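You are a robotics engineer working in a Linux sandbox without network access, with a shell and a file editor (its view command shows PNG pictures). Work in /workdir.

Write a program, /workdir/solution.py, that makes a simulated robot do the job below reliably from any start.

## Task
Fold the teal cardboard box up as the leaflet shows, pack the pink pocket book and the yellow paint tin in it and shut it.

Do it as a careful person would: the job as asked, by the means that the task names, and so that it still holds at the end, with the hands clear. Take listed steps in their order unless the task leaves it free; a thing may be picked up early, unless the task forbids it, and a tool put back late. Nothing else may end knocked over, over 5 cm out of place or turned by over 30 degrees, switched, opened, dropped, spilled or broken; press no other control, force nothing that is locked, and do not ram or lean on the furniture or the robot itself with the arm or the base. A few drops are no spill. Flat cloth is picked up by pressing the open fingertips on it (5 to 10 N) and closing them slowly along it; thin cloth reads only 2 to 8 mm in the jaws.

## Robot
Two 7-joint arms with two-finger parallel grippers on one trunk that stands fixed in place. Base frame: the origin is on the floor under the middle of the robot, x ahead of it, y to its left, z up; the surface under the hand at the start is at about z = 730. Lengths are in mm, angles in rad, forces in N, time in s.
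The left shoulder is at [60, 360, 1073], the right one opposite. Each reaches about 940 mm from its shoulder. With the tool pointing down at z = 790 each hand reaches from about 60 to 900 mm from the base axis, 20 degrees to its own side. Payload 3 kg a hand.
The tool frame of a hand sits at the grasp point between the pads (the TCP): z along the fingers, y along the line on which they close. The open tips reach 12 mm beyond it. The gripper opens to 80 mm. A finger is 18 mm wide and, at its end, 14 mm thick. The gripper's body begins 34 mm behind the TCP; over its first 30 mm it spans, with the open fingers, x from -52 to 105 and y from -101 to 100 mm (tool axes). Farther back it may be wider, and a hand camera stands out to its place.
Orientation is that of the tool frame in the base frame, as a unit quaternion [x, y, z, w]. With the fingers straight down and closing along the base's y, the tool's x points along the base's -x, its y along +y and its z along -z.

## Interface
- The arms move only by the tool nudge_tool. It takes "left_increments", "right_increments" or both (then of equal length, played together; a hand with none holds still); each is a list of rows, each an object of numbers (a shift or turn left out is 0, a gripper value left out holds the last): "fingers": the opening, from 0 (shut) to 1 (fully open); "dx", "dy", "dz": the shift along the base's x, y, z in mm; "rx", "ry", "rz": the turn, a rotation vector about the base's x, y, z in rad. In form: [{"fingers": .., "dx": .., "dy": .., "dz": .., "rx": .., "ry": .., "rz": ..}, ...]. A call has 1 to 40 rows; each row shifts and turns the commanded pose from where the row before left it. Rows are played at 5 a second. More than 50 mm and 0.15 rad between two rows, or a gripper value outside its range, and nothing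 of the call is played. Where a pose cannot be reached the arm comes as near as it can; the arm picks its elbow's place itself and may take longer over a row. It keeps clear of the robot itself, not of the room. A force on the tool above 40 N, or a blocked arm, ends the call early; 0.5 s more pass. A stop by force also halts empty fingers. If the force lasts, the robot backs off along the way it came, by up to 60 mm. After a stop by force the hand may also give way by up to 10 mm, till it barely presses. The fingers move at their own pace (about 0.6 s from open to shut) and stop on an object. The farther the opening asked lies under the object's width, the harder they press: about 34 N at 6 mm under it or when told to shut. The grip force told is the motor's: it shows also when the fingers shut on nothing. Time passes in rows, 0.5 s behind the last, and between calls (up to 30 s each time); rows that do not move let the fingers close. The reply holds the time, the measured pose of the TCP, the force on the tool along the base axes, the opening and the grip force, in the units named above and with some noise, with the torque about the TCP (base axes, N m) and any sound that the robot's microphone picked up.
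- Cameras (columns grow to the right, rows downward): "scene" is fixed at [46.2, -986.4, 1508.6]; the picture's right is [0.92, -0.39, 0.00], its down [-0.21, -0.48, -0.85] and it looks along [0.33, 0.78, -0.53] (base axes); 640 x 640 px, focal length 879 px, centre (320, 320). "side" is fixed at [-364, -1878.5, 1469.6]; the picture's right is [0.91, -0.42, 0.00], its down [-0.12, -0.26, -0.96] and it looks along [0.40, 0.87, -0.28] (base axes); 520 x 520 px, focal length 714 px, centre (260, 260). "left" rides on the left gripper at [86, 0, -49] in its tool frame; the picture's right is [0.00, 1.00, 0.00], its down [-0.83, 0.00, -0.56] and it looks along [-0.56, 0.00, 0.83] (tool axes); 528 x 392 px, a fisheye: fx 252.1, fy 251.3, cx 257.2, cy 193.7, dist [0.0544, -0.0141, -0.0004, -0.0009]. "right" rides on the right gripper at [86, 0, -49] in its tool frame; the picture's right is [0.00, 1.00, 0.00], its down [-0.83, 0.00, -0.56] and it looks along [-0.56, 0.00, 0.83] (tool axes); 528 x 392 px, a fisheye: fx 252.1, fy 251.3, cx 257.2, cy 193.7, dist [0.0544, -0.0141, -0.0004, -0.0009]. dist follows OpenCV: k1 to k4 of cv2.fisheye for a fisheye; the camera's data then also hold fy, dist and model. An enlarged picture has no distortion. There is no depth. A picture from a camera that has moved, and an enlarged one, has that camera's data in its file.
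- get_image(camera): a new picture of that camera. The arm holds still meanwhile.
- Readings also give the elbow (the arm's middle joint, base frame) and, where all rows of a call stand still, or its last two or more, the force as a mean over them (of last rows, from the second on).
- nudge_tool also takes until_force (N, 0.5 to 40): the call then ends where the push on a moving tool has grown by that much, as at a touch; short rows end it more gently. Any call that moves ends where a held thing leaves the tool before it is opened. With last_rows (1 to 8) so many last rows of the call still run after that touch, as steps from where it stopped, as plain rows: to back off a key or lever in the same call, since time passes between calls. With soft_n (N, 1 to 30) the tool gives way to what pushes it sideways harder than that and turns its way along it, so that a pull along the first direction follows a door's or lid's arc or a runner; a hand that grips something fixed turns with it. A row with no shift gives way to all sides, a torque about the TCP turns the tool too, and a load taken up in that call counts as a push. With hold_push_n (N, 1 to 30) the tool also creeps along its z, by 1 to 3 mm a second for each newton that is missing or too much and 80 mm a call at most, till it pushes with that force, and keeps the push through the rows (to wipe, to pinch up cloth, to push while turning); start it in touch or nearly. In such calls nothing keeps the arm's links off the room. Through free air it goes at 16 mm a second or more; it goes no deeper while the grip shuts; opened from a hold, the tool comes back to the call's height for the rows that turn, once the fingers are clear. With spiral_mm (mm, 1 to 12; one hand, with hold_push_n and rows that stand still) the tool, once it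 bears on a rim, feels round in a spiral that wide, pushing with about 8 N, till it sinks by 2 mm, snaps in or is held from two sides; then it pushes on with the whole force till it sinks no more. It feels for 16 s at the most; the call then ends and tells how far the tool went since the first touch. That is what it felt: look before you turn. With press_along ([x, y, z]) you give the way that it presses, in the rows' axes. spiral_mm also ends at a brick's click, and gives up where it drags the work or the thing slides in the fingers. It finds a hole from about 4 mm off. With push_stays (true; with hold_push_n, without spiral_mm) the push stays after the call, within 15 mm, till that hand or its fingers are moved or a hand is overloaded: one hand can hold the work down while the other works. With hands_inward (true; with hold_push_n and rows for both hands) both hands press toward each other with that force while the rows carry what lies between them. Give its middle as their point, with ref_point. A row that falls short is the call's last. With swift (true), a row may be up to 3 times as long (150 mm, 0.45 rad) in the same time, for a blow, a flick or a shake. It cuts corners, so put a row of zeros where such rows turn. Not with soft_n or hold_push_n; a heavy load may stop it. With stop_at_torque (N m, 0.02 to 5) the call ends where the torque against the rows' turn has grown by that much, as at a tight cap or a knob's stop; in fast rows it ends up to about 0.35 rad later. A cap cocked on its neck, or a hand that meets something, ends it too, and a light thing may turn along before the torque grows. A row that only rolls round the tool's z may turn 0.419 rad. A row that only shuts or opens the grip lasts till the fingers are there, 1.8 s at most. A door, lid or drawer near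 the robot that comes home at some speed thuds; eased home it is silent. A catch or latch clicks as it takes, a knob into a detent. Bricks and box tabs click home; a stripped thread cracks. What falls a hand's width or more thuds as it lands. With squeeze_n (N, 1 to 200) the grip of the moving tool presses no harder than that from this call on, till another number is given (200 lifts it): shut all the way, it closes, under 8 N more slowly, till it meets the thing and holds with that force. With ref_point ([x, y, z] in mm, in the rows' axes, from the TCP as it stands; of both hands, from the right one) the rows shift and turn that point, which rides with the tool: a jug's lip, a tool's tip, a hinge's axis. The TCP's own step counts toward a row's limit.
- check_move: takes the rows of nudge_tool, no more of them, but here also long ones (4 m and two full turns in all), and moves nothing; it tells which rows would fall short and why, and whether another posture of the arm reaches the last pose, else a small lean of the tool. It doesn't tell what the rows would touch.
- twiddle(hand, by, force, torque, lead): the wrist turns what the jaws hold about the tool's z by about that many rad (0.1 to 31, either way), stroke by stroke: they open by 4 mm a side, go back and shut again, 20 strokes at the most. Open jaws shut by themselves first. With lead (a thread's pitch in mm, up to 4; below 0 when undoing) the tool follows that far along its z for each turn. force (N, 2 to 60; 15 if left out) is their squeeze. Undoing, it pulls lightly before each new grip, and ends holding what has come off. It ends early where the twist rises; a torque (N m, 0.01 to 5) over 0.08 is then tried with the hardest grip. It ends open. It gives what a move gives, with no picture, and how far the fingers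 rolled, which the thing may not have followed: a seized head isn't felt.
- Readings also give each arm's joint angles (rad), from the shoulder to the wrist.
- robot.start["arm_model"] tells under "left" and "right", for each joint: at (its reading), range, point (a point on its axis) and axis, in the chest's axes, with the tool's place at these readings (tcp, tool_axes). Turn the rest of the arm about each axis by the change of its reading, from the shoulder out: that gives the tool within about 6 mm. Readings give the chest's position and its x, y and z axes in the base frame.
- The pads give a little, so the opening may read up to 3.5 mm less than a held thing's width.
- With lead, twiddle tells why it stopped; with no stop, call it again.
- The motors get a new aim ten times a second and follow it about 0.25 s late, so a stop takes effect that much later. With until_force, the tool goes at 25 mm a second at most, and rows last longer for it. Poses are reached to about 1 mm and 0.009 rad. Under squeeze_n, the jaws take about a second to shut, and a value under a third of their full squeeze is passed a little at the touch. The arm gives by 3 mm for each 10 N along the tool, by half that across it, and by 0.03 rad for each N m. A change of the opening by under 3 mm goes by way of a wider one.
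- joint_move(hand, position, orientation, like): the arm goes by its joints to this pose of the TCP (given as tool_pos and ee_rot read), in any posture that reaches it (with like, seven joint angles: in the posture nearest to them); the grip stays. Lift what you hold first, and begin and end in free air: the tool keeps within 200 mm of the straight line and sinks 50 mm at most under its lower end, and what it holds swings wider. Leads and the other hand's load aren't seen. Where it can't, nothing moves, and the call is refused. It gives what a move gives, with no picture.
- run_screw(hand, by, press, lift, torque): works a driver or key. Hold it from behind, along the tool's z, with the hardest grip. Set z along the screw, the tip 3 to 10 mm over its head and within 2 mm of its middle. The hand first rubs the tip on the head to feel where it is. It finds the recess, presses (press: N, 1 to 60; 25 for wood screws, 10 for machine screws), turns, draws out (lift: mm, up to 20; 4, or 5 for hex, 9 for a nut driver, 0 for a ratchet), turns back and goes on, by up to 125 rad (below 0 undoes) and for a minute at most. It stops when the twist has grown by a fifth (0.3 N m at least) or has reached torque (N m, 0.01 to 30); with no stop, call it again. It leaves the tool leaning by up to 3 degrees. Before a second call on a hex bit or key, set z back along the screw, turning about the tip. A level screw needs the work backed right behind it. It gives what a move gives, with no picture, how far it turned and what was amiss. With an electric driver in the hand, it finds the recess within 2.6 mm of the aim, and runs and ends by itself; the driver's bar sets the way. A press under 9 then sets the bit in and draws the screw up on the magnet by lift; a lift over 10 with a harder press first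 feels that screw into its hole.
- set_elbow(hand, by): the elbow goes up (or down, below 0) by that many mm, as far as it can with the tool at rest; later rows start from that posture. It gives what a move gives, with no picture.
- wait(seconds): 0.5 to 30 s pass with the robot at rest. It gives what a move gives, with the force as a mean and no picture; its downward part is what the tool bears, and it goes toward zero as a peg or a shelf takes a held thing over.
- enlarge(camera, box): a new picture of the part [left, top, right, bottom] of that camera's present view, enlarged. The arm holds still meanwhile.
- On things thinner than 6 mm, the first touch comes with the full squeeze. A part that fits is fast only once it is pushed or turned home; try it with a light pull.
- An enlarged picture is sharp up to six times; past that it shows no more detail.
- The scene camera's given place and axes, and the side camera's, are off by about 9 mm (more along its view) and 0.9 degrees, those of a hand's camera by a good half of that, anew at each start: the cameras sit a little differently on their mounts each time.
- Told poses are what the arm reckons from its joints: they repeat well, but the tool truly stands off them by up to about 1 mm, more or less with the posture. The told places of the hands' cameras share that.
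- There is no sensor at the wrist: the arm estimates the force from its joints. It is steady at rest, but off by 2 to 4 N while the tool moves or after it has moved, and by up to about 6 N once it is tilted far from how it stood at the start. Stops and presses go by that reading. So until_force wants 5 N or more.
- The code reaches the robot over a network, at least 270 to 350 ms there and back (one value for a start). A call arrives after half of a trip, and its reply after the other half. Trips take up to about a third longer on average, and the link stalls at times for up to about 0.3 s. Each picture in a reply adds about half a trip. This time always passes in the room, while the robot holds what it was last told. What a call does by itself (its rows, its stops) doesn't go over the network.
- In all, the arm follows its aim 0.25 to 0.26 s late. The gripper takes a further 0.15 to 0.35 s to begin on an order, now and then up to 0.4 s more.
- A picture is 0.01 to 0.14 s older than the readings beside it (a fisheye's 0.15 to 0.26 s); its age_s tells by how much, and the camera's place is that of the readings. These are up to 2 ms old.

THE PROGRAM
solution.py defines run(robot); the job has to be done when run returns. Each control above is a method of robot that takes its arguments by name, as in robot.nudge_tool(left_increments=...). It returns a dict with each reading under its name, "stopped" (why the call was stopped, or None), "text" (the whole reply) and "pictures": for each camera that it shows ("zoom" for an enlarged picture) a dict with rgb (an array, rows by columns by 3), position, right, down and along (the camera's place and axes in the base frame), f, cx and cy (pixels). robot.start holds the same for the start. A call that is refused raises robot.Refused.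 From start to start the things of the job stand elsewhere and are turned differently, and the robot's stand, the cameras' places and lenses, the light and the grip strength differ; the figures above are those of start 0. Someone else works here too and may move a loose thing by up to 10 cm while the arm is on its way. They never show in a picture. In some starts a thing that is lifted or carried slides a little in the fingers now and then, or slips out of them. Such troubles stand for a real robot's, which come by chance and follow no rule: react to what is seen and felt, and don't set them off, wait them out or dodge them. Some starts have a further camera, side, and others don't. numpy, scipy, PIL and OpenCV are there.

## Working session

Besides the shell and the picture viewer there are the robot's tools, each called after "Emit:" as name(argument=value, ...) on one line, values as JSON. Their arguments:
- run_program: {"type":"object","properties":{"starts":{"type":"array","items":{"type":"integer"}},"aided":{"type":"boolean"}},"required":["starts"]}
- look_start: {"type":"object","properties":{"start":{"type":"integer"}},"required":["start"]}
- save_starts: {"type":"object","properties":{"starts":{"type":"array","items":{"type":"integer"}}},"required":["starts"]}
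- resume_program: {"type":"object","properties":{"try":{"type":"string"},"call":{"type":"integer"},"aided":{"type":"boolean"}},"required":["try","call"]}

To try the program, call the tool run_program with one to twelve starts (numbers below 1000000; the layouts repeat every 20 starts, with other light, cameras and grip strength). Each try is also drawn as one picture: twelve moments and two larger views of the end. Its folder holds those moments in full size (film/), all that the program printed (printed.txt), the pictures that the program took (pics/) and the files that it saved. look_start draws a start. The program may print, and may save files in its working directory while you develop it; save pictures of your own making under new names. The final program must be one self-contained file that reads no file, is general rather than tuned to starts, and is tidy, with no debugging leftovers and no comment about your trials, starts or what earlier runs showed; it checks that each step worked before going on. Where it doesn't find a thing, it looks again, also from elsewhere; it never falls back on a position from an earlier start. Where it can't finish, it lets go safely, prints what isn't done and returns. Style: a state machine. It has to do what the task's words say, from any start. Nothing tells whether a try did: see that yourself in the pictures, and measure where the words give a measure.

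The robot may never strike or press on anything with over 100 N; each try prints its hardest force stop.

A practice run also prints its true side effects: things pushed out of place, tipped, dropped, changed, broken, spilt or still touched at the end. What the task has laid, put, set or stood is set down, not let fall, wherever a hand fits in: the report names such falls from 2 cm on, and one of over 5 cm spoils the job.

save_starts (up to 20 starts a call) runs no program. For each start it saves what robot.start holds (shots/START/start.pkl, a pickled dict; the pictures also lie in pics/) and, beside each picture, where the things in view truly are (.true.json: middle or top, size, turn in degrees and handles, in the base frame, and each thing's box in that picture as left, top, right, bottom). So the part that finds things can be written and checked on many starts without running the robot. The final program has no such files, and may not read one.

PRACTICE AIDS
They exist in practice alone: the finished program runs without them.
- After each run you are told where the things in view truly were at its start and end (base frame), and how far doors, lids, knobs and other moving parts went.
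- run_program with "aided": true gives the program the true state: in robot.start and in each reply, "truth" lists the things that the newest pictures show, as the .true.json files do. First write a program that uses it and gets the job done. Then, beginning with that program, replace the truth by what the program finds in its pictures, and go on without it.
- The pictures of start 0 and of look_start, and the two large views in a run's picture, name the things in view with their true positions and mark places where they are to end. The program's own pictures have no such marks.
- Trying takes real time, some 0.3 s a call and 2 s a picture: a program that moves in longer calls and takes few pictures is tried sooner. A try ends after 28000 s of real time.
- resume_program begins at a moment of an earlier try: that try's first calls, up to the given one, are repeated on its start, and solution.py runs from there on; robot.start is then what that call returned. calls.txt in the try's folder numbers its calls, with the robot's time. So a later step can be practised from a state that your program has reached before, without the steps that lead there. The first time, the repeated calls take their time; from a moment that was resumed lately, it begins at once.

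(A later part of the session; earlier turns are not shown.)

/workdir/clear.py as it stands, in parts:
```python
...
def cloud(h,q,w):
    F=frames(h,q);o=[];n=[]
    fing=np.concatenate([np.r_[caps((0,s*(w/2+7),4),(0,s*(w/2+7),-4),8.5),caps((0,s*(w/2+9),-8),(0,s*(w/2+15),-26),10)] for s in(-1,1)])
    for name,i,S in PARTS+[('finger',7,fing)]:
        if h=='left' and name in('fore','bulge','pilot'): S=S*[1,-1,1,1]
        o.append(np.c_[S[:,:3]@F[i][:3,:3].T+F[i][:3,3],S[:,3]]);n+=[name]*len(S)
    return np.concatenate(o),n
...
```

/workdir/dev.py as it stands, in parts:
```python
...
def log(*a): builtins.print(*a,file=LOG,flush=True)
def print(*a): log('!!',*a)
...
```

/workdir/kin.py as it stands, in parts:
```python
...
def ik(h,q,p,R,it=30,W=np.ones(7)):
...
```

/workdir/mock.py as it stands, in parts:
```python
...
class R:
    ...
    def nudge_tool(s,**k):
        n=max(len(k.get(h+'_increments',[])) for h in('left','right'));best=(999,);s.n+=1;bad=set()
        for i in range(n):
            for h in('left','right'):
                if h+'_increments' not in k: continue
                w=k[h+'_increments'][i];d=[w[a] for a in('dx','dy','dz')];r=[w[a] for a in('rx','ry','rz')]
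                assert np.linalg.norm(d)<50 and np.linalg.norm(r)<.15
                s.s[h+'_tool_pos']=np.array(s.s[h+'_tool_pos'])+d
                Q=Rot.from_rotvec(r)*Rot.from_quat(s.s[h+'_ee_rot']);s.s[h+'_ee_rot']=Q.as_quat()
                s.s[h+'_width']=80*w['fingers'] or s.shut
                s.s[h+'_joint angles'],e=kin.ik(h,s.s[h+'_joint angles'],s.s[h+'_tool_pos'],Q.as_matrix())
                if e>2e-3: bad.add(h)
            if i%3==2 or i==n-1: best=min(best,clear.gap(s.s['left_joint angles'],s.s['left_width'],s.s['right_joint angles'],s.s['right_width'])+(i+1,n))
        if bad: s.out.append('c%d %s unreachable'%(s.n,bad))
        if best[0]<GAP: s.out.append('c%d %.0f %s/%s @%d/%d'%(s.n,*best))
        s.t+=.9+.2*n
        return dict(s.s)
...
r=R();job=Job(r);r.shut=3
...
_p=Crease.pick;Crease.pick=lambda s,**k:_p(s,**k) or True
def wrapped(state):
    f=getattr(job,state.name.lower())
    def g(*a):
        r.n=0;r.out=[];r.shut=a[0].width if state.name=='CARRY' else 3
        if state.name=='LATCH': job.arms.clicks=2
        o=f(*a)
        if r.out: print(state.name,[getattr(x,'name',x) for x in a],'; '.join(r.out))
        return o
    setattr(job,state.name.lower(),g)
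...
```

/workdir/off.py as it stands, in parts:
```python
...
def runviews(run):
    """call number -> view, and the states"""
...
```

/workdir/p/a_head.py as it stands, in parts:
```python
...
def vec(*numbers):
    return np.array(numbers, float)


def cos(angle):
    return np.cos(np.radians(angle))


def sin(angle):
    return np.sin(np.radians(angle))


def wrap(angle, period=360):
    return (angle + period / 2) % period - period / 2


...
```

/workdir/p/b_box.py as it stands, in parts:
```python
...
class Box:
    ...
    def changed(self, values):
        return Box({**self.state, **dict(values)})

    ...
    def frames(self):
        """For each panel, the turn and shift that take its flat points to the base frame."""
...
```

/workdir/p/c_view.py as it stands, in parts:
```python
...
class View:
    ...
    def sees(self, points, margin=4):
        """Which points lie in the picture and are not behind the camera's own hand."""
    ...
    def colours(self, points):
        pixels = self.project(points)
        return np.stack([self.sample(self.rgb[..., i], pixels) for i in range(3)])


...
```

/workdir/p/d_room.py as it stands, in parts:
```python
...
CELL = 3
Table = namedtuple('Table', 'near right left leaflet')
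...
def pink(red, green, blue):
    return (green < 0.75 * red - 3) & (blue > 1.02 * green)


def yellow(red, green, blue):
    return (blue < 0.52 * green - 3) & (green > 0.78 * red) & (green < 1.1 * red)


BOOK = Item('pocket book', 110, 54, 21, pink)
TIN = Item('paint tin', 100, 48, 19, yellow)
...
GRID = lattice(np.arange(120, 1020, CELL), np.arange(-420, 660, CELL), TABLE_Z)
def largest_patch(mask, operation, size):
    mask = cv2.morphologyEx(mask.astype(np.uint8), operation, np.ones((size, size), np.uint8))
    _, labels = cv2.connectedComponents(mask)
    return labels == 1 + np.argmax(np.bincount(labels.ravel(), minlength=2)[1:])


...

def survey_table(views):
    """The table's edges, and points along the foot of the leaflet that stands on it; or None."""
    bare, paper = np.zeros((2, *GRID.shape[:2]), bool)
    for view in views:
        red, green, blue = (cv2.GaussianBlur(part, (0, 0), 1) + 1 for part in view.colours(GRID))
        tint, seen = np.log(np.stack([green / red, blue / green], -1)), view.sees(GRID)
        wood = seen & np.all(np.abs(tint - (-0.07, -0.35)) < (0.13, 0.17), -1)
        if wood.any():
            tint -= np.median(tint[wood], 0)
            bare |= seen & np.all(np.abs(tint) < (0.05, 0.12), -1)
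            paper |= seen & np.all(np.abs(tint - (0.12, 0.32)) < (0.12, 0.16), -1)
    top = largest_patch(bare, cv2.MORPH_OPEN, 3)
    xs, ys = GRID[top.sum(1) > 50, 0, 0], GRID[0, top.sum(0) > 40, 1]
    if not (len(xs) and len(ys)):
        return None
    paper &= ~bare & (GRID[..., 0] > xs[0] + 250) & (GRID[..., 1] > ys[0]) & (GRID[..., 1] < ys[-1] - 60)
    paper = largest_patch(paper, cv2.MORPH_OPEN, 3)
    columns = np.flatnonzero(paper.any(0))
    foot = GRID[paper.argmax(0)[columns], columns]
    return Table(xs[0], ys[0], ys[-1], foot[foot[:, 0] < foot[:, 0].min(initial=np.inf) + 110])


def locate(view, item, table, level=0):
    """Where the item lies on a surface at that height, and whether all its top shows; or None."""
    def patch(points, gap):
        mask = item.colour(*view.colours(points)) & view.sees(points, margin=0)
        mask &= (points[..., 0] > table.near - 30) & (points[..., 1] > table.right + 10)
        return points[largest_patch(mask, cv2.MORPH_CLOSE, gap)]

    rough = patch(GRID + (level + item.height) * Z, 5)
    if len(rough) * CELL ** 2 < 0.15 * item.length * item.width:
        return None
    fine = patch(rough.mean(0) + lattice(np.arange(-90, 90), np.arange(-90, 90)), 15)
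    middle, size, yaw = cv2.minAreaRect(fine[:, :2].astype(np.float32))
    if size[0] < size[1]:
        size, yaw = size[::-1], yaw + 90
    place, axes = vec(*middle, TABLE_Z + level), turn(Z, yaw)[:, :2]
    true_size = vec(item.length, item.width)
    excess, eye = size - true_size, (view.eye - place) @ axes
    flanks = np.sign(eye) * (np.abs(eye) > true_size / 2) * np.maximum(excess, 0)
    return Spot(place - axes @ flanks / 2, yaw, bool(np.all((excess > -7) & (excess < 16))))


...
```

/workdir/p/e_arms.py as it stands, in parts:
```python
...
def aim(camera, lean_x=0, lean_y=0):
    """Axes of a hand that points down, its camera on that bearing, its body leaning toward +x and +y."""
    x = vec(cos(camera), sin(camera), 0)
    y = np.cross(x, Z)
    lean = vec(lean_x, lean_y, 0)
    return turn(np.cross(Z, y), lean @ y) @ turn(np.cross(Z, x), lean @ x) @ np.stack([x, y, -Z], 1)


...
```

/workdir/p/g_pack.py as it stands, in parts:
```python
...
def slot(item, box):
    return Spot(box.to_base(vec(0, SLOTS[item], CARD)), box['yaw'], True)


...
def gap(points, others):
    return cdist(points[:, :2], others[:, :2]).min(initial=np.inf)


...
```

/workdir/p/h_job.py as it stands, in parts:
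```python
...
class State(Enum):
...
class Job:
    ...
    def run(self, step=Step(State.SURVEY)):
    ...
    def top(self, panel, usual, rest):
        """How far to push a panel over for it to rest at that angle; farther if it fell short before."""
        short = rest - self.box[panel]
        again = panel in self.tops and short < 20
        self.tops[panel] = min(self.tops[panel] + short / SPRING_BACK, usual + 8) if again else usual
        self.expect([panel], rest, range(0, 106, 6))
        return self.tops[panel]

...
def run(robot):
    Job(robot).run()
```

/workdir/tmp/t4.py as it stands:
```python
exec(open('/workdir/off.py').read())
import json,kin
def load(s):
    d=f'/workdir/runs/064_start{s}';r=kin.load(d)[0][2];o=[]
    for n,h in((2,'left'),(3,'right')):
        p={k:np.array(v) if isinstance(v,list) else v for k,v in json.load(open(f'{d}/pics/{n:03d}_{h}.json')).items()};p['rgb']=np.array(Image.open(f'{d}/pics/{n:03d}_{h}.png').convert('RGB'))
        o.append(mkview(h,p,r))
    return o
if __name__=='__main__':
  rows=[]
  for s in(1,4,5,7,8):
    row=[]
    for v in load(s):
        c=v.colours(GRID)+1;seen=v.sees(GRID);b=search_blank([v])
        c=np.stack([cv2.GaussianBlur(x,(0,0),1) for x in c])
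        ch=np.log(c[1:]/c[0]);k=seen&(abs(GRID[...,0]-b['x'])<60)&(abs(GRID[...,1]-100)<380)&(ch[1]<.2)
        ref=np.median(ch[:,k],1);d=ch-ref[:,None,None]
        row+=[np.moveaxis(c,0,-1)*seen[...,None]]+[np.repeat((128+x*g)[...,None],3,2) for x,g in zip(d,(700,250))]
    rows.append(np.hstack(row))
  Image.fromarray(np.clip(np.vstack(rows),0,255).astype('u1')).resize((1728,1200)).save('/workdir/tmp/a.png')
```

View /workdir/tmp/a.png

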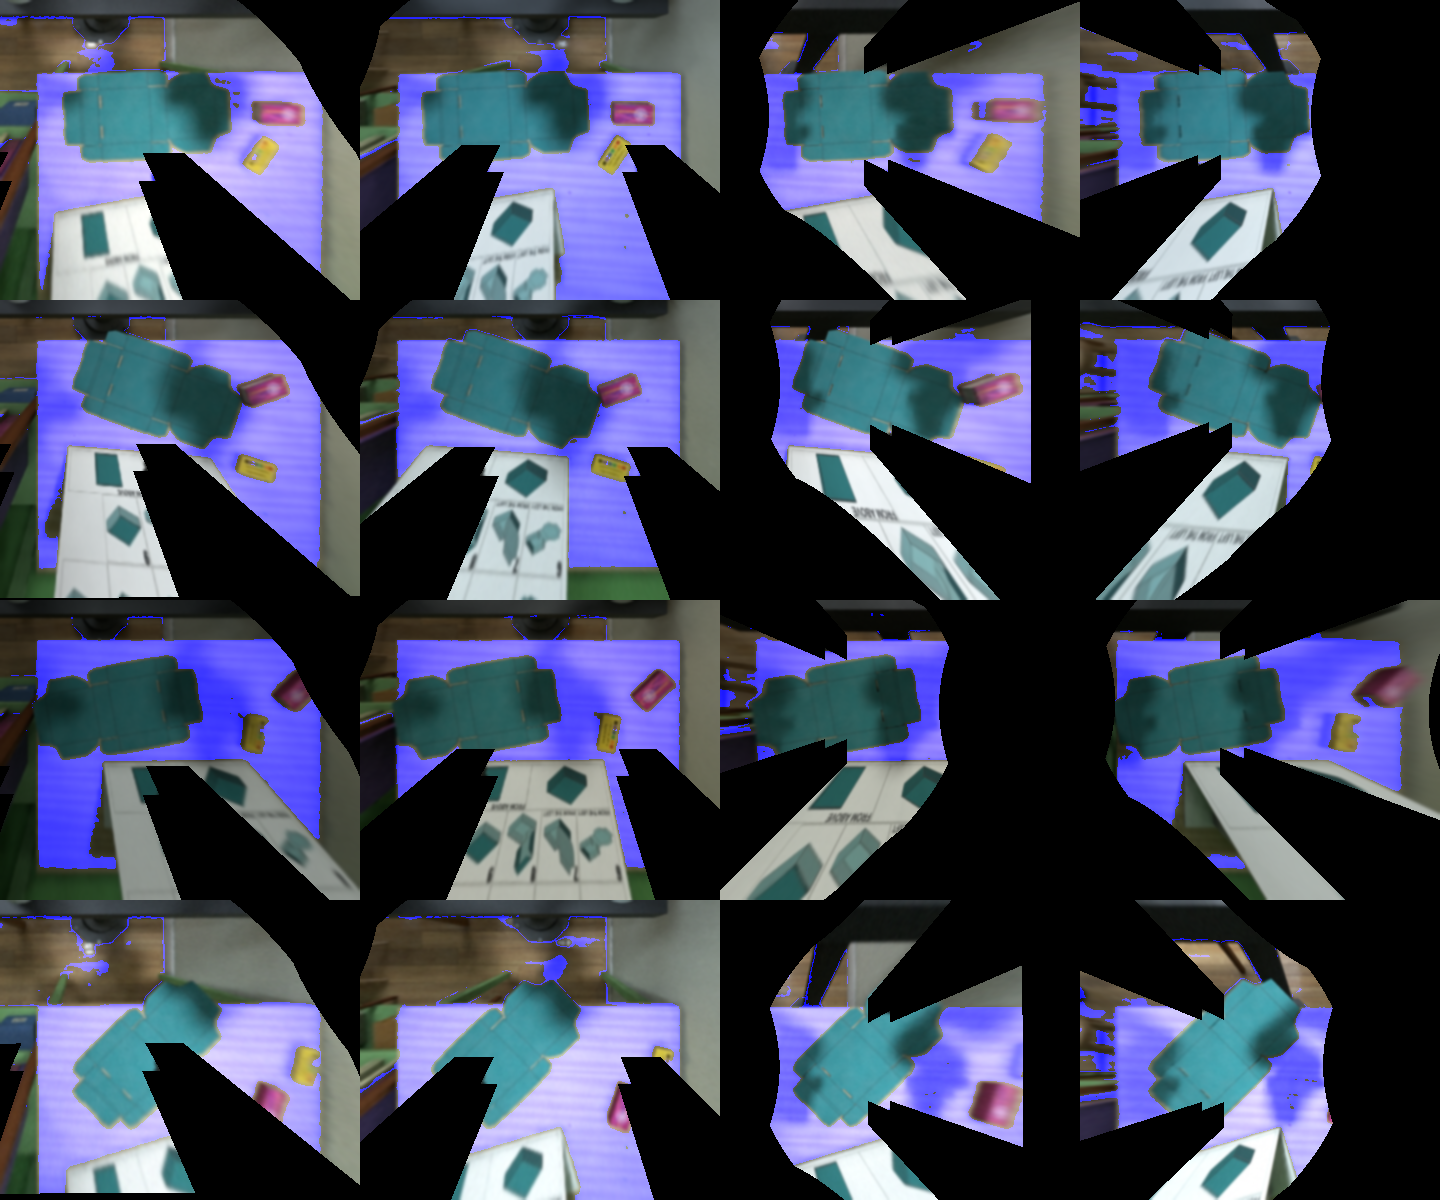

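```bash
cd /workdir && python3 - <<'E'
s=open('p/d_room.py').read()
a=s.index('def survey_table');b=s.index('def locate')
s=s[:a]+'''def span(share, places):
    """The ends of the stretch over which most of the map shows the table."""
    total = np.r_[0, np.cumsum(share - 0.7)]
    return places[min(total.argmin(), len(places) - 1)], places[total.argmax() - 1]


def survey_table(views):
    """The table's edges, and points along the foot of the leaflet that stands on it; or None."""
    bare, teal, paper = np.zeros((3, *GRID.shape[:2]), bool)
    for view in views:
        red, green, blue = (cv2.GaussianBlur(part, (0, 0), 1) + 1 for part in view.colours(GRID))
        tint, seen = np.log(np.stack([green / red, blue / green], -1)), view.sees(GRID)
        wood = seen & np.all(np.abs(tint - (-0.07, -0.35)) < (0.13, 0.17), -1)
        if wood.any():
            tint -= np.median(tint[wood], 0)
            bare |= seen & np.all(np.abs(tint) < (0.05, 0.12), -1)
            teal |= seen & np.all(tint > (0.25, 0.15), -1)
            paper |= seen & np.all(np.abs(tint - (0.12, 0.32)) < (0.12, 0.16), -1)
    xs, ys = GRID[:, 0, 0], GRID[0, :, 1]
    near, _ = span((bare | teal)[:, np.abs(ys) < 250].mean(1), xs)
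    right, left = span((bare | teal)[np.abs(xs - near - 150) <= 150].mean(0), ys)
    if left - right < 600:
        return None
    paper &= ~bare & (xs[:, None] > near + 250) & (ys > right) & (ys < left - 60)
    paper = largest_patch(paper, cv2.MORPH_OPEN, 3)
    columns = np.flatnonzero(paper.any(0))
    foot = GRID[paper.argmax(0)[columns], columns]
    return Table(near, right, left, foot[foot[:, 0] < foot[:, 0].min(initial=np.inf) + 110])


'''+s[b:]
s=s.replace("bare, teal, paper =","bare, covered, paper =").replace("teal |= seen & np.all(tint > (0.25, 0.15), -1)","covered |= seen & (np.all(tint > (0.25, 0.15), -1) | pink(red, green, blue) | yellow(red, green, blue))").replace("""    near, _ = span((bare | teal)[:, np.abs(ys) < 250].mean(1), xs)
    right, left = span((bare | teal)[np""","""    top = largest_patch(bare | covered, cv2.MORPH_CLOSE, 5)
    near, _ = span(top[:, np.abs(ys - 100) < 350].mean(1), xs)
    right, left = span(top[np""").replace("""    total = np.r_[0, np.cumsum(share - 0.7)]
    return places[min(total.argmin(), len(places) - 1)], places[total.argmax() - 1]""","""    total = np.cumsum(share - 0.75)
    last = np.argmax(total - np.minimum.accumulate(total))
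    return places[np.argmin(total[:last + 1])] + CELL, places[last]""")
open('p/d_room.py','w').write(s)
E
cat > tmp/t7.py <<'E'
__name__='x'
exec(open('/workdir/tmp/t4.py').read())
for s in(16,12,0,13):
    V,S=runviews('066_start%d'%s);vs=[V[k]() for k in sorted(V)[:4]]
    print(s,*[vec(*survey_table(v)[:3]) for v in(vs[:2],vs)])
for s in(1,4,5,6,7,8,10,11): print(s,vec(*survey_table(load(s))[:3]),end='; ')
print()
from scipy.spatial.transform import Rotation as Rot
for run in('066_start0','066_start16'):
  tr=[t for t in kin.load('runs/'+run) if t[0]=='nudge_tool']
  for h in('left','right'):
    E=[]
    for (_,_,a),(_,k,b) in zip(tr,tr[1:]):
        if h+'_increments' not in k or b['stopped'] or 'short' in b['text']: continue
        q=a[h+'_joint angles'];p=vec(*a[h+'_tool_pos']);Q=Rot.from_quat(a[h+'_ee_rot'])
        for w in k[h+'_increments']:
            p=p+[w[x] for x in('dx','dy','dz')];Q=Rot.from_rotvec([w[x] for x in('rx','ry','rz')])*Q;q,e=kin.ik(h,q,p,Q.as_matrix())
        E.append(b[h+'_joint angles'][2]-q[2])
    print(run,h,np.round(E,2).tolist())
E
python3 tmp/t7.py
```

```text
16 [ 336. -306.  540.] [ 336. -309.  546.]
12 [ 240. -306.  537.] [ 240. -312.  537.]
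0 [ 240. -309.  537.] [ 240. -312.  537.]
13 [ 432. -306.  537.] [ 429. -315.  537.]
1 [ 288. -312.  540.]; 4 [ 330. -312.  531.]; 5 [ 288. -309.  540.]; 6 [ 192. -297.  537.]; 7 [ 246. -309.  534.]; 8 [ 333. -300.  537.]; 10 [ 240. -315.  534.]; 11 [ 288. -306.  534.]; 
066_start0 left [-0.03, 0.01, 0.07, 0.03, 0.0, -0.0, -0.01, -0.09, -0.02, 0.0, -0.0, -0.02, -0.19, 0.0, 0.02, 0.0, -0.01, -0.0, -0.0, -0.07, -0.11]
066_start0 right [0.05, 0.03, 0.04, -0.03, 0.01, 0.01, 0.04, 0.06, 0.05, -0.03, 0.01, 0.03, 0.08, 0.01, 0.22, 0.0, 0.0, 0.07]
066_start16 left [-0.02, -0.0, 0.01, -0.0, 0.0, 0.0, 0.01, 0.01, 0.01, 0.01, -0.0, 0.01, 0.01, 0.0, 0.01, -0.02, 0.02, 0.0, 0.0, -0.0, -0.02, 0.0, 0.26, -0.03, -0.01, -0.01, -0.0, 0.01, -0.0, -0.01, -0.01, -0.01, -0.01]
066_start16 right [0.02, 0.01, 0.04, 0.01, -0.01, -0.01, 0.02, 0.03, 0.0, 0.0, 0.01, 0.01, 0.02, 0.01, 0.14, -0.01, 0.0, -0.0, 0.01, 0.02, 0.02, 0.0, -0.01, 0.03, 0.03, 0.01, 0.01, -0.01, 0.02, 0.03, 0.02]
```

```bash
cd /workdir && cat > swivel.py <<'E'
"""per step: least arm gap and joint margin, from a look posture with given first joints. swivel.py x0 y0 mirror 'q1l,q1r;..' [states]"""
import sys,numpy as np
argv=sys.argv;sys.argv=['',argv[1],argv[3],'-999']
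src=open('/workdir/mock.py').read()
exec(src[:src.index('def wrapped')])
y0=float(argv[2]);PATH=[]
def work_pose(box,table): return box.changed({'x':x0,'y':y0,'yaw':0 if mir>0 else 180})
job.box=work_pose(job.box,0);job.packed={BOOK,TIN};job.spots={i:slot(i,job.box) for i in job.packed}
def in_the_way(*a): return False
def nudge(**k):
    s=r;n=max(len(k.get(h+'_increments',[])) for h in('left','right'));s.n+=1
    for i in range(n):
        for h in('left','right'):
            if h+'_increments' not in k: continue
            w=k[h+'_increments'][i];s.s[h+'_tool_pos']=np.array(s.s[h+'_tool_pos'])+[w[a] for a in('dx','dy','dz')]
            s.s[h+'_ee_rot']=(Rot.from_rotvec([w[a] for a in('rx','ry','rz')])*Rot.from_quat(s.s[h+'_ee_rot'])).as_quat();s.s[h+'_width']=80*w['fingers'] or s.shut
        if i%4==3 or i==n-1: PATH.append((s.n,dict(s.s)))
    return dict(s.s)
r.nudge_tool=nudge;STEPS=[]
def wrapped(state):
    f=getattr(job,state.name.lower())
    def g(*a):
        r.n=0;PATH[:]=[(0,dict(r.s))]
        if state.name=='LATCH': job.arms.clicks=2
        o=f(*a)
        if state.name not in('INSPECT','SURVEY') and (len(argv)<6 or state.name in argv[5]): STEPS.append((state.name[:4]+''.join('-+'[x>0] for x in a),list(PATH)))
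        return o
    setattr(job,state.name.lower(),g)
for state in State:
    if state is not State.DONE: wrapped(state)
import io,contextlib
with contextlib.redirect_stdout(io.StringIO()): job.run()
def pose(s,h): return np.array(s[h+'_tool_pos']),Rot.from_quat(s[h+'_ee_rot']).as_matrix()
print('x0',x0,'y0',y0,'m',mir,' '.join('%-12s'%n for n,_ in STEPS))
for qs in argv[4].split(';'):
    o=[];el=0
    for name,P in STEPS:
        q={}
        for h,q1 in zip(('left','right'),map(float,qs.split(','))):
            q[h],e=kin.ik(h,[q1,0,.6-q1,2.6,0,.55,-1],*pose(P[0][1],h),W=np.r_[0,np.ones(6)],it=80)
        best=(999,);lim=(9,)
        for n,s in P:
            for h in q:
                q[h],e=kin.ik(h,q[h],*pose(s,h));m=np.minimum(q[h]-kin.LO,kin.HI-q[h]);lim=min(lim,(m.min(),h[0]+str(m.argmin()+1)))
            el=max(el,kin.frames('left',q['left'])[3][1,3])
            if np.linalg.norm(pose(s,'left')[0]-pose(s,'right')[0])<290: best=min(best,clear.gap(q['left'],s['left_width'],q['right'],s['right_width'])+(n,))
        o.append('%-12s'%(('%.0f%s%s%d'%(best[0],best[1][:2],best[2][:2],best[3]) if best[0]<999 else '-')+('!'+lim[1] if lim[0]<.03 else '')))
    print('%-10s elb %3.0f     '%(qs,el),*o,flush=True)
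E
Q='0.6,0.6;0,0;-0.6,-0.6;-1.2,-1.2'; time (python3 swivel.py 385 -65 1 "$Q" > tmp/m1.txt & python3 swivel.py 385 30 -1 "$Q" > tmp/m2.txt; wait); cat tmp/m1.txt tmp/m2.txt
```

```text
x0 385.0 y0 -65.0 m 1 SIDE-        SIDE+        SIDE-        EAR+-        EAR++        EAR-+        EAR--        ROLL         LATC         WING-        WING+        FLAP         SHUT        
0.6,0.6    elb 425      -35fobu7     -87bubu7     -18fobu4     -51bubu3     -22l6bu3     206blbo1!r1  17bubu1!r1   2bobo9!r7    -            -59bubu3!l4  -68bubu2     -0bobo7!l7   -42bubu6!r1 
0,0        elb 410      -19bubu4     -6bobl7      16bubu4      12blbl3      12blbl3      3bubu3       -25wrbu3     2bobo9!r3    -            -5buwr7      -45buwr7     -0bobo7!l7   -61wrfo4    
-0.6,-0.6  elb 508      -49fowr7     -84l6bu7!r3  -16buwr4     -23buwr3     12blbl3!l3   -16buwr3     -70bubu3!l3  -22bubu5!l3  -            -78l6bu4     -38fofo7     -86bubu5!l3  -41wrfo4    
-1.2,-1.2  elb 599      -9wrbu7!r1   253blel7!r1  261blel1!r1  -79wrbu1!r1  -82l6l63!r1  12blbl3!r2   12blbl3!r1   100boel1!r1  -!r1         181bobo7!r1  207bobo7!r1  421boel7!r1  18bobo6!r1  
x0 385.0 y0 30.0 m -1 SIDE-        SIDE+        SIDE-        EAR+-        EAR++        EAR-+        EAR--        ROLL         LATC         WING-        WING+        FLAP         SHUT        
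0.6,0.6    elb 366      -32wrbu7     -36bubu7     -11l6bu4     -38bubu3     -27bubu3     -73bubu3     -36bubu3     2bobo9!l7    -            -41bubu3!r4  -57wrbu7     -0bobo7!r7   -33buwr4!r1 
0,0        elb 345      19bobo4      -6blbo7      29bobo4      12blbl3      12blbl3      12blbl3      -11buwr3     2bobo9!l3    -            -17wrbu7!r4  -57wrbu7     -0bobo7!r1   -55fowr4    
-0.6,-0.6  elb 385      -36wrbu7     -65bul67!l3  -19wrfo4     -78bubu3!l3  54bobl3!l1   198l6bu1!l1  -77bubu3!l4  -55bubu4!l3  -            -90bubu3!r4  -53bubu7     -83bubu1     -56fowr4!r3 
-1.2,-1.2  elb 528      19bobo1!r1   -24bobo1!r1  -11bobo4!r1  -18blbo3!r1  -43wrl61!r1  8l6l63!r1    -21wrl63!r1  -54wrbu2!r1  -!r1         -0wrl67!r1   -58wrbu7!r1  -47wrbu5!r1  -28wrbl4!r1 
real	0m8.775s
user	0m14.235s
sys	0m2.670s
```

```bash
cd /workdir && python3 - <<'E'
s=open('swivel.py').read()
i=s.index("print('x0'")
open('swlib.py','w').write(s[:i])
open('sw2.py','w').write('''exec(open('/workdir/swlib.py').read())
from scipy.spatial.distance import cdist as cd
GR=[float(x) for x in argv[4].split(',')]
ARM=[n for n in clear.cloud('left',np.zeros(7),0)[1]];K=np.array([n in('elbow','fore','bulge','l6','wrist','pilot') for n in ARM])
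def track(h,q1,P):
    p,R=pose(P[0][1],h);sg=1 if h=='left' else -1;a=np.arctan2(360-sg*p[1],p[0]-60)
    q=np.array([a,.4,0,2.3,0,.5,a-np.radians(wrap(180-sg*np.degrees(np.arctan2(R[1,0],R[0,0]))-60)+60)])
    q,e=kin.ik(h,q,p,R,it=50)
    for t in np.linspace(q[0],q1,8): q[0]=t;q,e=kin.ik(h,q,p,R,W=np.r_[0,np.ones(6)],it=20)
    C=[];lim=9;el=-1e3
    for n,s in P:
        q,e2=kin.ik(h,q,*pose(s,h));e=max(e,e2);lim=min(lim,np.minimum(q-kin.LO,kin.HI-q).min());el=max(el,sg*kin.frames(h,q)[3][1,3]);C.append(clear.cloud(h,q,s[h+'_width'])[0])
    return C,(e<2e-3 and lim>.02),el
def gp(a,b):
    return min((cd(a[K,:3],b[:,:3])-a[K,3:]-b[:,3]).min(),(cd(a[~K,:3],b[K,:3])-a[~K,3:]-b[K,3]).min())
print('x0',x0,'y0',y0,'m',mir,'q1 at hover, rows left / cols right',GR)
for name,P in STEPS:
    P=P[max(i for i,(n,s) in enumerate(P) if n==1):]
    L=[track('left',g,P) for g in GR];Rr=[track('right',g,P) for g in GR]
    print('%-6s'%name,' | '.join('e%3.0f:'%l[2]+''.join('%4.0f'%min(map(gp,l[0],rr[0])) if l[1] and rr[1] else '   x' for rr in Rr) for l in L),'r',[int(rr[2]) for rr in Rr],flush=True)
''')
E
Q='0.3,0,-0.3,-0.6'; S=SIDE,EAR,ROLL,WING,FLAP,SHUT; time (python3 sw2.py 375 -65 1 "$Q" $S > tmp/m1.txt & python3 sw2.py 385 30 -1 "$Q" $S > tmp/m2.txt; wait); cat tmp/m1.txt tmp/m2.txt
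```

```text
x0 375.0 y0 -65.0 m 1 q1 at hover, rows left / cols right [0.3, 0.0, -0.3, -0.6]
SIDE-  e263:   x   x   x   x | e306:   x   x   x   x | e371:   x   x   x   x | e471:   x   x   x   x r [263, 349, 323, 317]
SIDE+  e259:  -9  20  20  20 | e310:  20  20  20  20 | e379:  20  20  20  20 | e457:   x   x   x   x r [280, 301, 344, 405]
SIDE-  e262:   x   x   x   x | e308:   x   x   x   x | e375:   x   x   x   x | e471:   x   x   x   x r [263, 339, 323, 313]
EAR+-  e262: -13  21  36  36 | e308:  29  36  36  36 | e375:  36  36  36  36 | e471:  36  36  36  36 r [299, 330, 371, 428]
EAR++  e275:  -3  27  36  36 | e317:  -2  34  36  36 | e374:  -2  34  36  36 | e466:  -2  34  36  36 r [285, 319, 365, 436]
EAR-+  e299:  36   x   x   x | e321:  36   x   x   x | e362:  36   x   x   x | e447:  36   x   x   x r [294, 291, 344, 334]
EAR--  e265:   x -18 -23   x | e301:   x -18 -23   x | e363:   x -18 -23   x | e472:   x -18 -23   x r [294, 291, 323, 320]
ROLL   e309:   x   x   x   x | e343:   x   x   x   x | e402:   x   x   x   x | e541:   x   x   x   x r [397, 397, 397, 397]
WING-  e318:  -1  -1  -1   x | e409: -33 -33 -33   x | e397:   x   x   x   x | e383:   x   x   x   x r [252, 299, 374, 180]
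WING+  e303: -57 -57 -57   x | e381: -48 -48 -48   x | e361:   9  10  10   x | e359:  28  28  28   x r [242, 297, 381, 299]
FLAP   e421:   x   x   x   x | e299:   x   x   x   x | e421:   x   x   x   x | e107:   x   x   x   x r [253, 298, 373, 156]
SHUT   e363: -55 -42 -39 -30 | e321: -55 -42 -39 -30 | e322: -55 -42 -39 -30 | e518: -55 -42 -39 -30 r [304, 306, 309, 367]
x0 385.0 y0 30.0 m -1 q1 at hover, rows left / cols right [0.3, 0.0, -0.3, -0.6]
SIDE-  e268:  22  28  28  28 | e299:  22  28  28  28 | e346:  22  28  28  28 | e429:  22  28  28  28 r [269, 309, 368, 465]
SIDE+  e278:  20  20  20  20 | e307:  20  20  20  20 | e352:  20  20  20  20 | e425:  20  20  20  20 r [265, 314, 379, 482]
SIDE-  e268:  20  50  52  52 | e297:  20  52  52  52 | e350:  20  52  52  52 | e430:  20  52  52  52 r [268, 311, 373, 468]
EAR+-  e292: -11  27  36  36 | e327:  25  36  36  36 | e373:  36  36  36  36 | e438:  36  36  36  36 r [268, 311, 373, 468]
EAR++  e279:   0  17  17  17 | e317:  25  36  36  36 | e370:  36  36  36  36 | e450:  36  36  36  36 r [280, 320, 373, 453]
EAR-+  e276:  36  36  36  36 | e315:  36  36  36  36 | e353:  36  36  36  36 | e423:  36  36  36  36 r [289, 329, 356, 420]
EAR--  e299:   x   x   x   x | e291:  12  12  12  12 | e642:   x   x   x   x | e330:   x   x   x   x r [273, 305, 358, 460]
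ROLL   e366:   x   x   x   x | e649:   x   x   x   x | e421:   x   x   x   x | e649:   x   x   x   x r [314, 343, 389, 499]
WING-  e244:   x   x   x   x | e295:   x   x   x   x | e376:   x   x   x   x | e107:   x   x   x   x r [683, 186, 431, 394]
WING+  e233:   x   x   x   x | e291:   x   x   x   x | e219:   x   x   x   x | e307:   x   x   x   x r [420, 299, 422, 422]
FLAP   e245:   x   x   x   x | e295:   x   x   x   x | e376:   x   x   x   x | e299:   x   x   x   x r [425, 425, 425, 88]
SHUT   e293: -56 -56 -56   x | e301: -48 -48 -48   x | e406: -21 -21 -21   x | e185: -24 -24 -24   x r [398, 335, 378, 378]
real	0m6.262s
user	0m11.465s
sys	0m0.076s
```

```bash
cd /workdir && cat > sw2.py <<'E'
"""gap per step against the bearing (from straight back, + outward) of each wrist's offset at hover"""
import os
exec(open('/workdir/swlib.py').read().replace("y0=float(argv[2])","exec(os.environ.get('X',''));y0=float(argv[2])"))
from scipy.spatial.distance import cdist as cd
GR=[float(x) for x in argv[4].split(',')]
ARM=[n for n in clear.cloud('left',np.zeros(7),0)[1]];K=np.array([n in('elbow','fore','bulge','l6','wrist','pilot') for n in ARM])
def ikl(h,q,p,R,W=np.ones(7)):
    q2,e=kin.ik(h,q,p,R,W=W,it=12);m=np.minimum(q2-kin.LO,kin.HI-q2)<1e-3
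    return kin.ik(h,q2,p,R,W=W*~m,it=20) if e>1e-3 else (q2,e)
def track(h,t,P):
    p,R=pose(P[0][1],h);sg=1 if h=='left' else -1;a=np.arctan2(360-sg*p[1],p[0]-60);cam=np.degrees(np.arctan2(R[1,0],R[0,0]))
    c=np.radians(wrap(180-sg*cam-60)+60);q=np.array([a,.4,0,2.3,0,.5,a-c])
    far=p+(500-np.hypot(p[0]-60,p[1]-360*sg))*vec(np.cos(a),-sg*np.sin(a),0);R0=aim(cam);rv=Rot.from_matrix(R@R0.T).as_rotvec()
    q,e=kin.ik(h,q,far,R0,it=50)
    for u in np.linspace(0,1,12): q[6]=a+(np.radians(t)-a)*u-c;q,e=kin.ik(h,q,far+(p-far)*u,Rot.from_rotvec(rv*u).as_matrix()@R0,W=np.r_[np.ones(6),0],it=20)
    C=[];el=-1e3
    for n,s in P:
        q,e2=ikl(h,q,*pose(s,h));e=max(e,e2);el=max(el,sg*kin.frames(h,q)[3][1,3]);C.append(clear.cloud(h,q,s[h+'_width'])[0])
    return C,e<2e-3,el
def gp(a,b):
    return min((cd(a[K,:3],b[:,:3])-a[K,3:]-b[:,3]).min(),(cd(a[~K,:3],b[K,:3])-a[~K,3:]-b[K,3]).min())
print('x0',x0,'y0',y0,'m',mir,'blocks left / cols right',GR)
for name,P in STEPS:
    P=P[max(i for i,(n,s) in enumerate(P) if n==1):]
    L=[track('left',g,P) for g in GR];Rr=[track('right',g,P) for g in GR]
    print('%-6s'%name,' | '.join('e%3.0f:'%l[2]+''.join('%4.0f'%min(map(gp,l[0],rr[0])) if rr[1] else '   x' for rr in Rr) if l[1] else 'x' for l in L),'r',*[int(rr[2]) if rr[1] else 'x' for rr in Rr],flush=True)
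E
Q='0,20,40,60'; S=SIDE,EAR,ROLL,WING,FLAP,SHUT; (python3 sw2.py 375 -65 1 "$Q" $S > tmp/m1.txt & python3 sw2.py 380 30 -1 "$Q" $S > tmp/m2.txt; wait); cat tmp/m1.txt tmp/m2.txt
```

```text
x0 375.0 y0 -65.0 m 1 blocks left / cols right [0.0, 20.0, 40.0, 60.0]
SIDE-  e138: -39 -39 -39 -39 | e202: -32 -32 -32 -32 | e241:   5  16  16  16 | e279:  28  28  28  28 r 285 315 322 331
SIDE+  e132: -76 -48 -48 -48 | e192: -71  -8  -7  -7 | e237: -73  20  20  20 | e284: -19  20  20  20 r 271 299 317 335
SIDE-  e144: -16 -16 -16 -16 | e214:  -2  -2  -2  -2 | e263:  26  39  39  39 | e314:  52  52  52  52 r 285 311 321 331
EAR+-  e144: -60 -26 -24 -24 | e214: -60  -7  22  22 | e263: -25  29  36  36 | e314:  21  36  36  36 r 287 337 391 478
EAR++  e187: -62 -55 -17  27 | e240: -28  -8  28  36 | e290: -26  30  36  36 | e351: -26  30  36  36 r 261 315 363 427
EAR-+  e199: -76 -37 -18 -18 | e235: -75 -27   6  25 | e253: -44   3  36  36 | e276:   4  36  36  36 r 286 292 295 295
EAR--  e162:   x   x   x   x | e199:   x   x   x   x | e216:   x   x   x   x | e228:   x   x   x   x r x x x x
ROLL   e 90:   x   x   x   x | e206:   x   x   x   x | e268:   x   x   x   x | e325:   x   x   x   x r x x x x
WING-  x | x | x | x r x 154 197 234
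WING+  e363:   x -43  -7  28 | e387:   x -21  16  28 | e410:   x  -5  28  28 | e448:   x  -5  28  28 r x 118 167 213
FLAP   e349:   x -62 -32   1 | e366:   x -90 -47   1 | e353:   x -68 -37   1 | e327:   x   1   1   1 r x 147 191 228
SHUT   e373:   x   x   x   x | x | e511:   x   x   x   x | e440:   x   x   x   x r x x x x
x0 380.0 y0 30.0 m -1 blocks left / cols right [0.0, 20.0, 40.0, 60.0]
SIDE-  e252: -36 -30 -36  -5 | e284: -36 -30  20  28 | e299: -36 -30  20  28 | e310: -36 -30  20  28 r 171 228 266 305
SIDE+  e240: -70 -83 -79 -27 | e273: -49  -8  15  20 | e294: -49  -6  20  20 | e314: -49  -6  20  20 r 163 218 262 311
SIDE-  e253: -16  -2   9  41 | e282: -16  -1  40  52 | e297: -16  -1  40  52 | e309: -16  -1  40  52 r 176 241 290 344
EAR+-  e261: -62 -59 -23  22 | e311: -28  -8  28  36 | e364: -25  23  36  36 | e441: -25  23  36  36 r 176 241 290 344
EAR++  e230: -63 -29 -26 -26 | e288: -57  -9  27  27 | e337: -20  28  36  36 | e396:  25  36  36  36 r 214 265 317 383
EAR-+  e261: -81 -93 -50  -9 | e268: -26 -29   7  36 | e275: -16  12  36  36 | e279: -16  27  36  36 r 233 260 278 299
EAR--  e288: -92 -44  -0   1 | e309: -68 -30  31  36 | x | x r 197 223 237 247
ROLL   e326: -52 -28   8   8 | e306: -52 -28   8   8 | e310: -52 -28   8   8 | e305: -52 -28   8   8 r 130 230 291 349
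WING-  x | e129:   x   x   x   x | e175:   x   x   x   x | e214:   x   x   x   x r x x x x
WING+  x | e 94: -47 -24  -4  -4 | e146: -12  12  28  28 | e193:  28  28  28  28 r 387 412 441 501
FLAP   x | e122: -63   x -74   1 | e169: -39   x -42   1 | e208: -39   x   1   1 r 290 x 373 356
SHUT   e389:  34   x  34  34 | e389:  45   x  45  45 | e417:  45   x  45  45 | e417:  45   x  45  45 r 361 x 390 478
```

```bash
cd /workdir && sed -i 's/for u in np.linspace(0,1,12): q\[6\]=a+(np.radians(t)-a)\*u-c;q,e=kin.ik(h,q,far+(p-far)\*u,Rot.from_rotvec(rv\*u)/for u in np.linspace(0,1,16): q[6]=a+(np.radians(t)-a)*min(1,1.6*u)-c;q,e=kin.ik(h,q,far+(p-far)*u,Rot.from_rotvec(rv*u*u)/; s/(500-np.hypot/(420-np.hypot/' sw2.py
Q='55,70,85,100'; S=SIDE,EAR,ROLL,WING,FLAP,SHUT; (python3 sw2.py 375 -65 1 "$Q" $S > tmp/m1.txt & python3 sw2.py 380 30 -1 "$Q" $S > tmp/m2.txt; wait); cat tmp/m1.txt tmp/m2.txt;  python3 sw2.py 590 -65 1 "25,40,55,70" $S
```

```text
x0 375.0 y0 -65.0 m 1 blocks left / cols right [55.0, 70.0, 85.0, 100.0]
SIDE-  e269:  28  28  28  28 | e303:  28  28  28  28 | e358:  28  28  28  28 | x r 328 350 329 353
SIDE+  e271:  20  20  20   x | e317:  20  20  20   x | e423:  20  20  20   x | x r 330 347 381 x
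SIDE-  e300:  52  52  52  52 | e348:  52  52  52  52 | e442:  52  52  52  52 | x r 328 339 355 357
EAR+-  e300:  36  36   x   x | e348:  36  36   x   x | e442:  36  36   x   x | x r 449 592 x x
EAR++  e333:  36  36   x   x | e396:  36  36   x   x | x | x r 408 482 x x
EAR-+  e270:  36  36  36  36 | e287:  36  36  36  36 | e304:  36  36  36  36 | e323:  36  36  36  36 r 295 294 293 296
EAR--  e225:   x   x  36  36 | e234:   x   x  36  36 | e244:   x   x  36  36 | e262:   x   x  36  36 r x x 338 383
ROLL   e310:   x   8   x   x | e358:   x   8   x   x | e437:   x   8   x   x | x r x 350 x x
WING-  x | x | e394:  48  48  48   x | x r 225 256 301 x
WING+  e435:  28  28  28   x | e492:  28  28  28   x | x | x r 201 241 308 x
FLAP   e336:   1   1   1   1 | e421:   1   1   1   1 | x | x r 218 249 292 402
SHUT   e509:   x  45  45   x | e547:   x  45  45   x | e644:   x  45  45   x | x r x 388 394 x
x0 380.0 y0 30.0 m -1 blocks left / cols right [55.0, 70.0, 85.0, 100.0]
SIDE-  e306:  28  28  28   x | e319:  28  28  28   x | e334:  28  28  28   x | e336:  28  28  28   x r 295 331 396 x
SIDE+  e308:  20  20   x   x | e326:  20  20   x   x | e357:  20  20   x   x | e483:  20  20   x   x r 297 347 x x
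SIDE-  e306:  52  52   x   x | e317:  52  52   x   x | e331:  52  52   x   x | e341:  52  52   x   x r 328 382 x x
EAR+-  e417:  36  36   x   x | e520:  36  36   x   x | x | x r 328 382 x x
EAR++  e379:  36  36   x   x | e444:  36  36   x   x | x | x r 363 436 x x
EAR-+  e278:  36  36  36  36 | e281:  36  36  36  36 | e285:  36  36  36  36 | e297:  36  36  36  36 r 294 311 325 341
EAR--  x | e351:  36  36  36  36 | e354:  36  36  36  36 | e364:  36  36  36  36 r 245 252 261 278
ROLL   e308:   8   8   8   x | e373:   8   8   8   x | e673:   8   8   8   x | x r 334 384 476 x
WING-  e204:   x   x   x   x | e236:   x   x   x   x | e280:   x   x   x   x | x r x x x x
WING+  e181:  28  28   x   x | e222:  28  28   x   x | e288:  28  28   x   x | x r 479 610 x x
FLAP   e198:   1   1   x   x | e229:   1   1   x   x | e272:   1   1   x   x | x r 355 433 x x
SHUT   e417:   x  22   x   x | e414:   x  22   x   x | e369:   x  22   x   x | e565:   x  22   x   x r x 542 x x
x0 590.0 y0 -65.0 m 1 blocks left / cols right [25.0, 40.0, 55.0, 70.0]
SIDE-  e223: -15 -15 -15 -15 | e275:  16  16  16  16 | e334:  28  28  28  28 | x r 327 364 405 474
SIDE+  e217:   4   4   4   4 | e284:  20  20  20  20 | x | x r 319 364 419 518
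SIDE-  e236:   9   9   9   9 | e295:  36  36  36  36 | e359:  52  52  52  52 | x r 326 364 407 474
EAR+-  e236:   7  36   x   x | e295:  34  36   x   x | e359:  36  36   x   x | x r 381 463 x x
EAR++  e272:   5  31  36   x | e345:  36  36  36   x | e451:  36  36  36   x | x r 342 407 486 x
EAR-+  e250:  -5  29  36  36 | e287:  19  36  36  36 | e329:  36  36  36  36 | e381:  36  36  36  36 r 313 344 383 451
EAR--  e215:  -5  19  36  36 | e248:  30  36  36  36 | e282:  36  36  36  36 | e328:  36  36  36  36 r 352 392 443 541
ROLL   e232:  -4  -4  -4   x | e301:   8   8   8   x | e377:   8   8   8   x | e479:   8   8   8   x r 336 383 456 x
WING-  e405:  10  41  48  48 | e445:  10  41  48  48 | e506:  10  41  48  48 | x r 175 226 281 356
WING+  e417: -12  28   x   x | e473:   7  28   x   x | e559:   7  28   x   x | x r 158 205 x x
FLAP   e358:  -7   1   1   1 | e405:   1   1   1   1 | e480:   1   1   1   1 | x r 167 219 273 345
SHUT   x | x | x | x r 432 469 523 x
```

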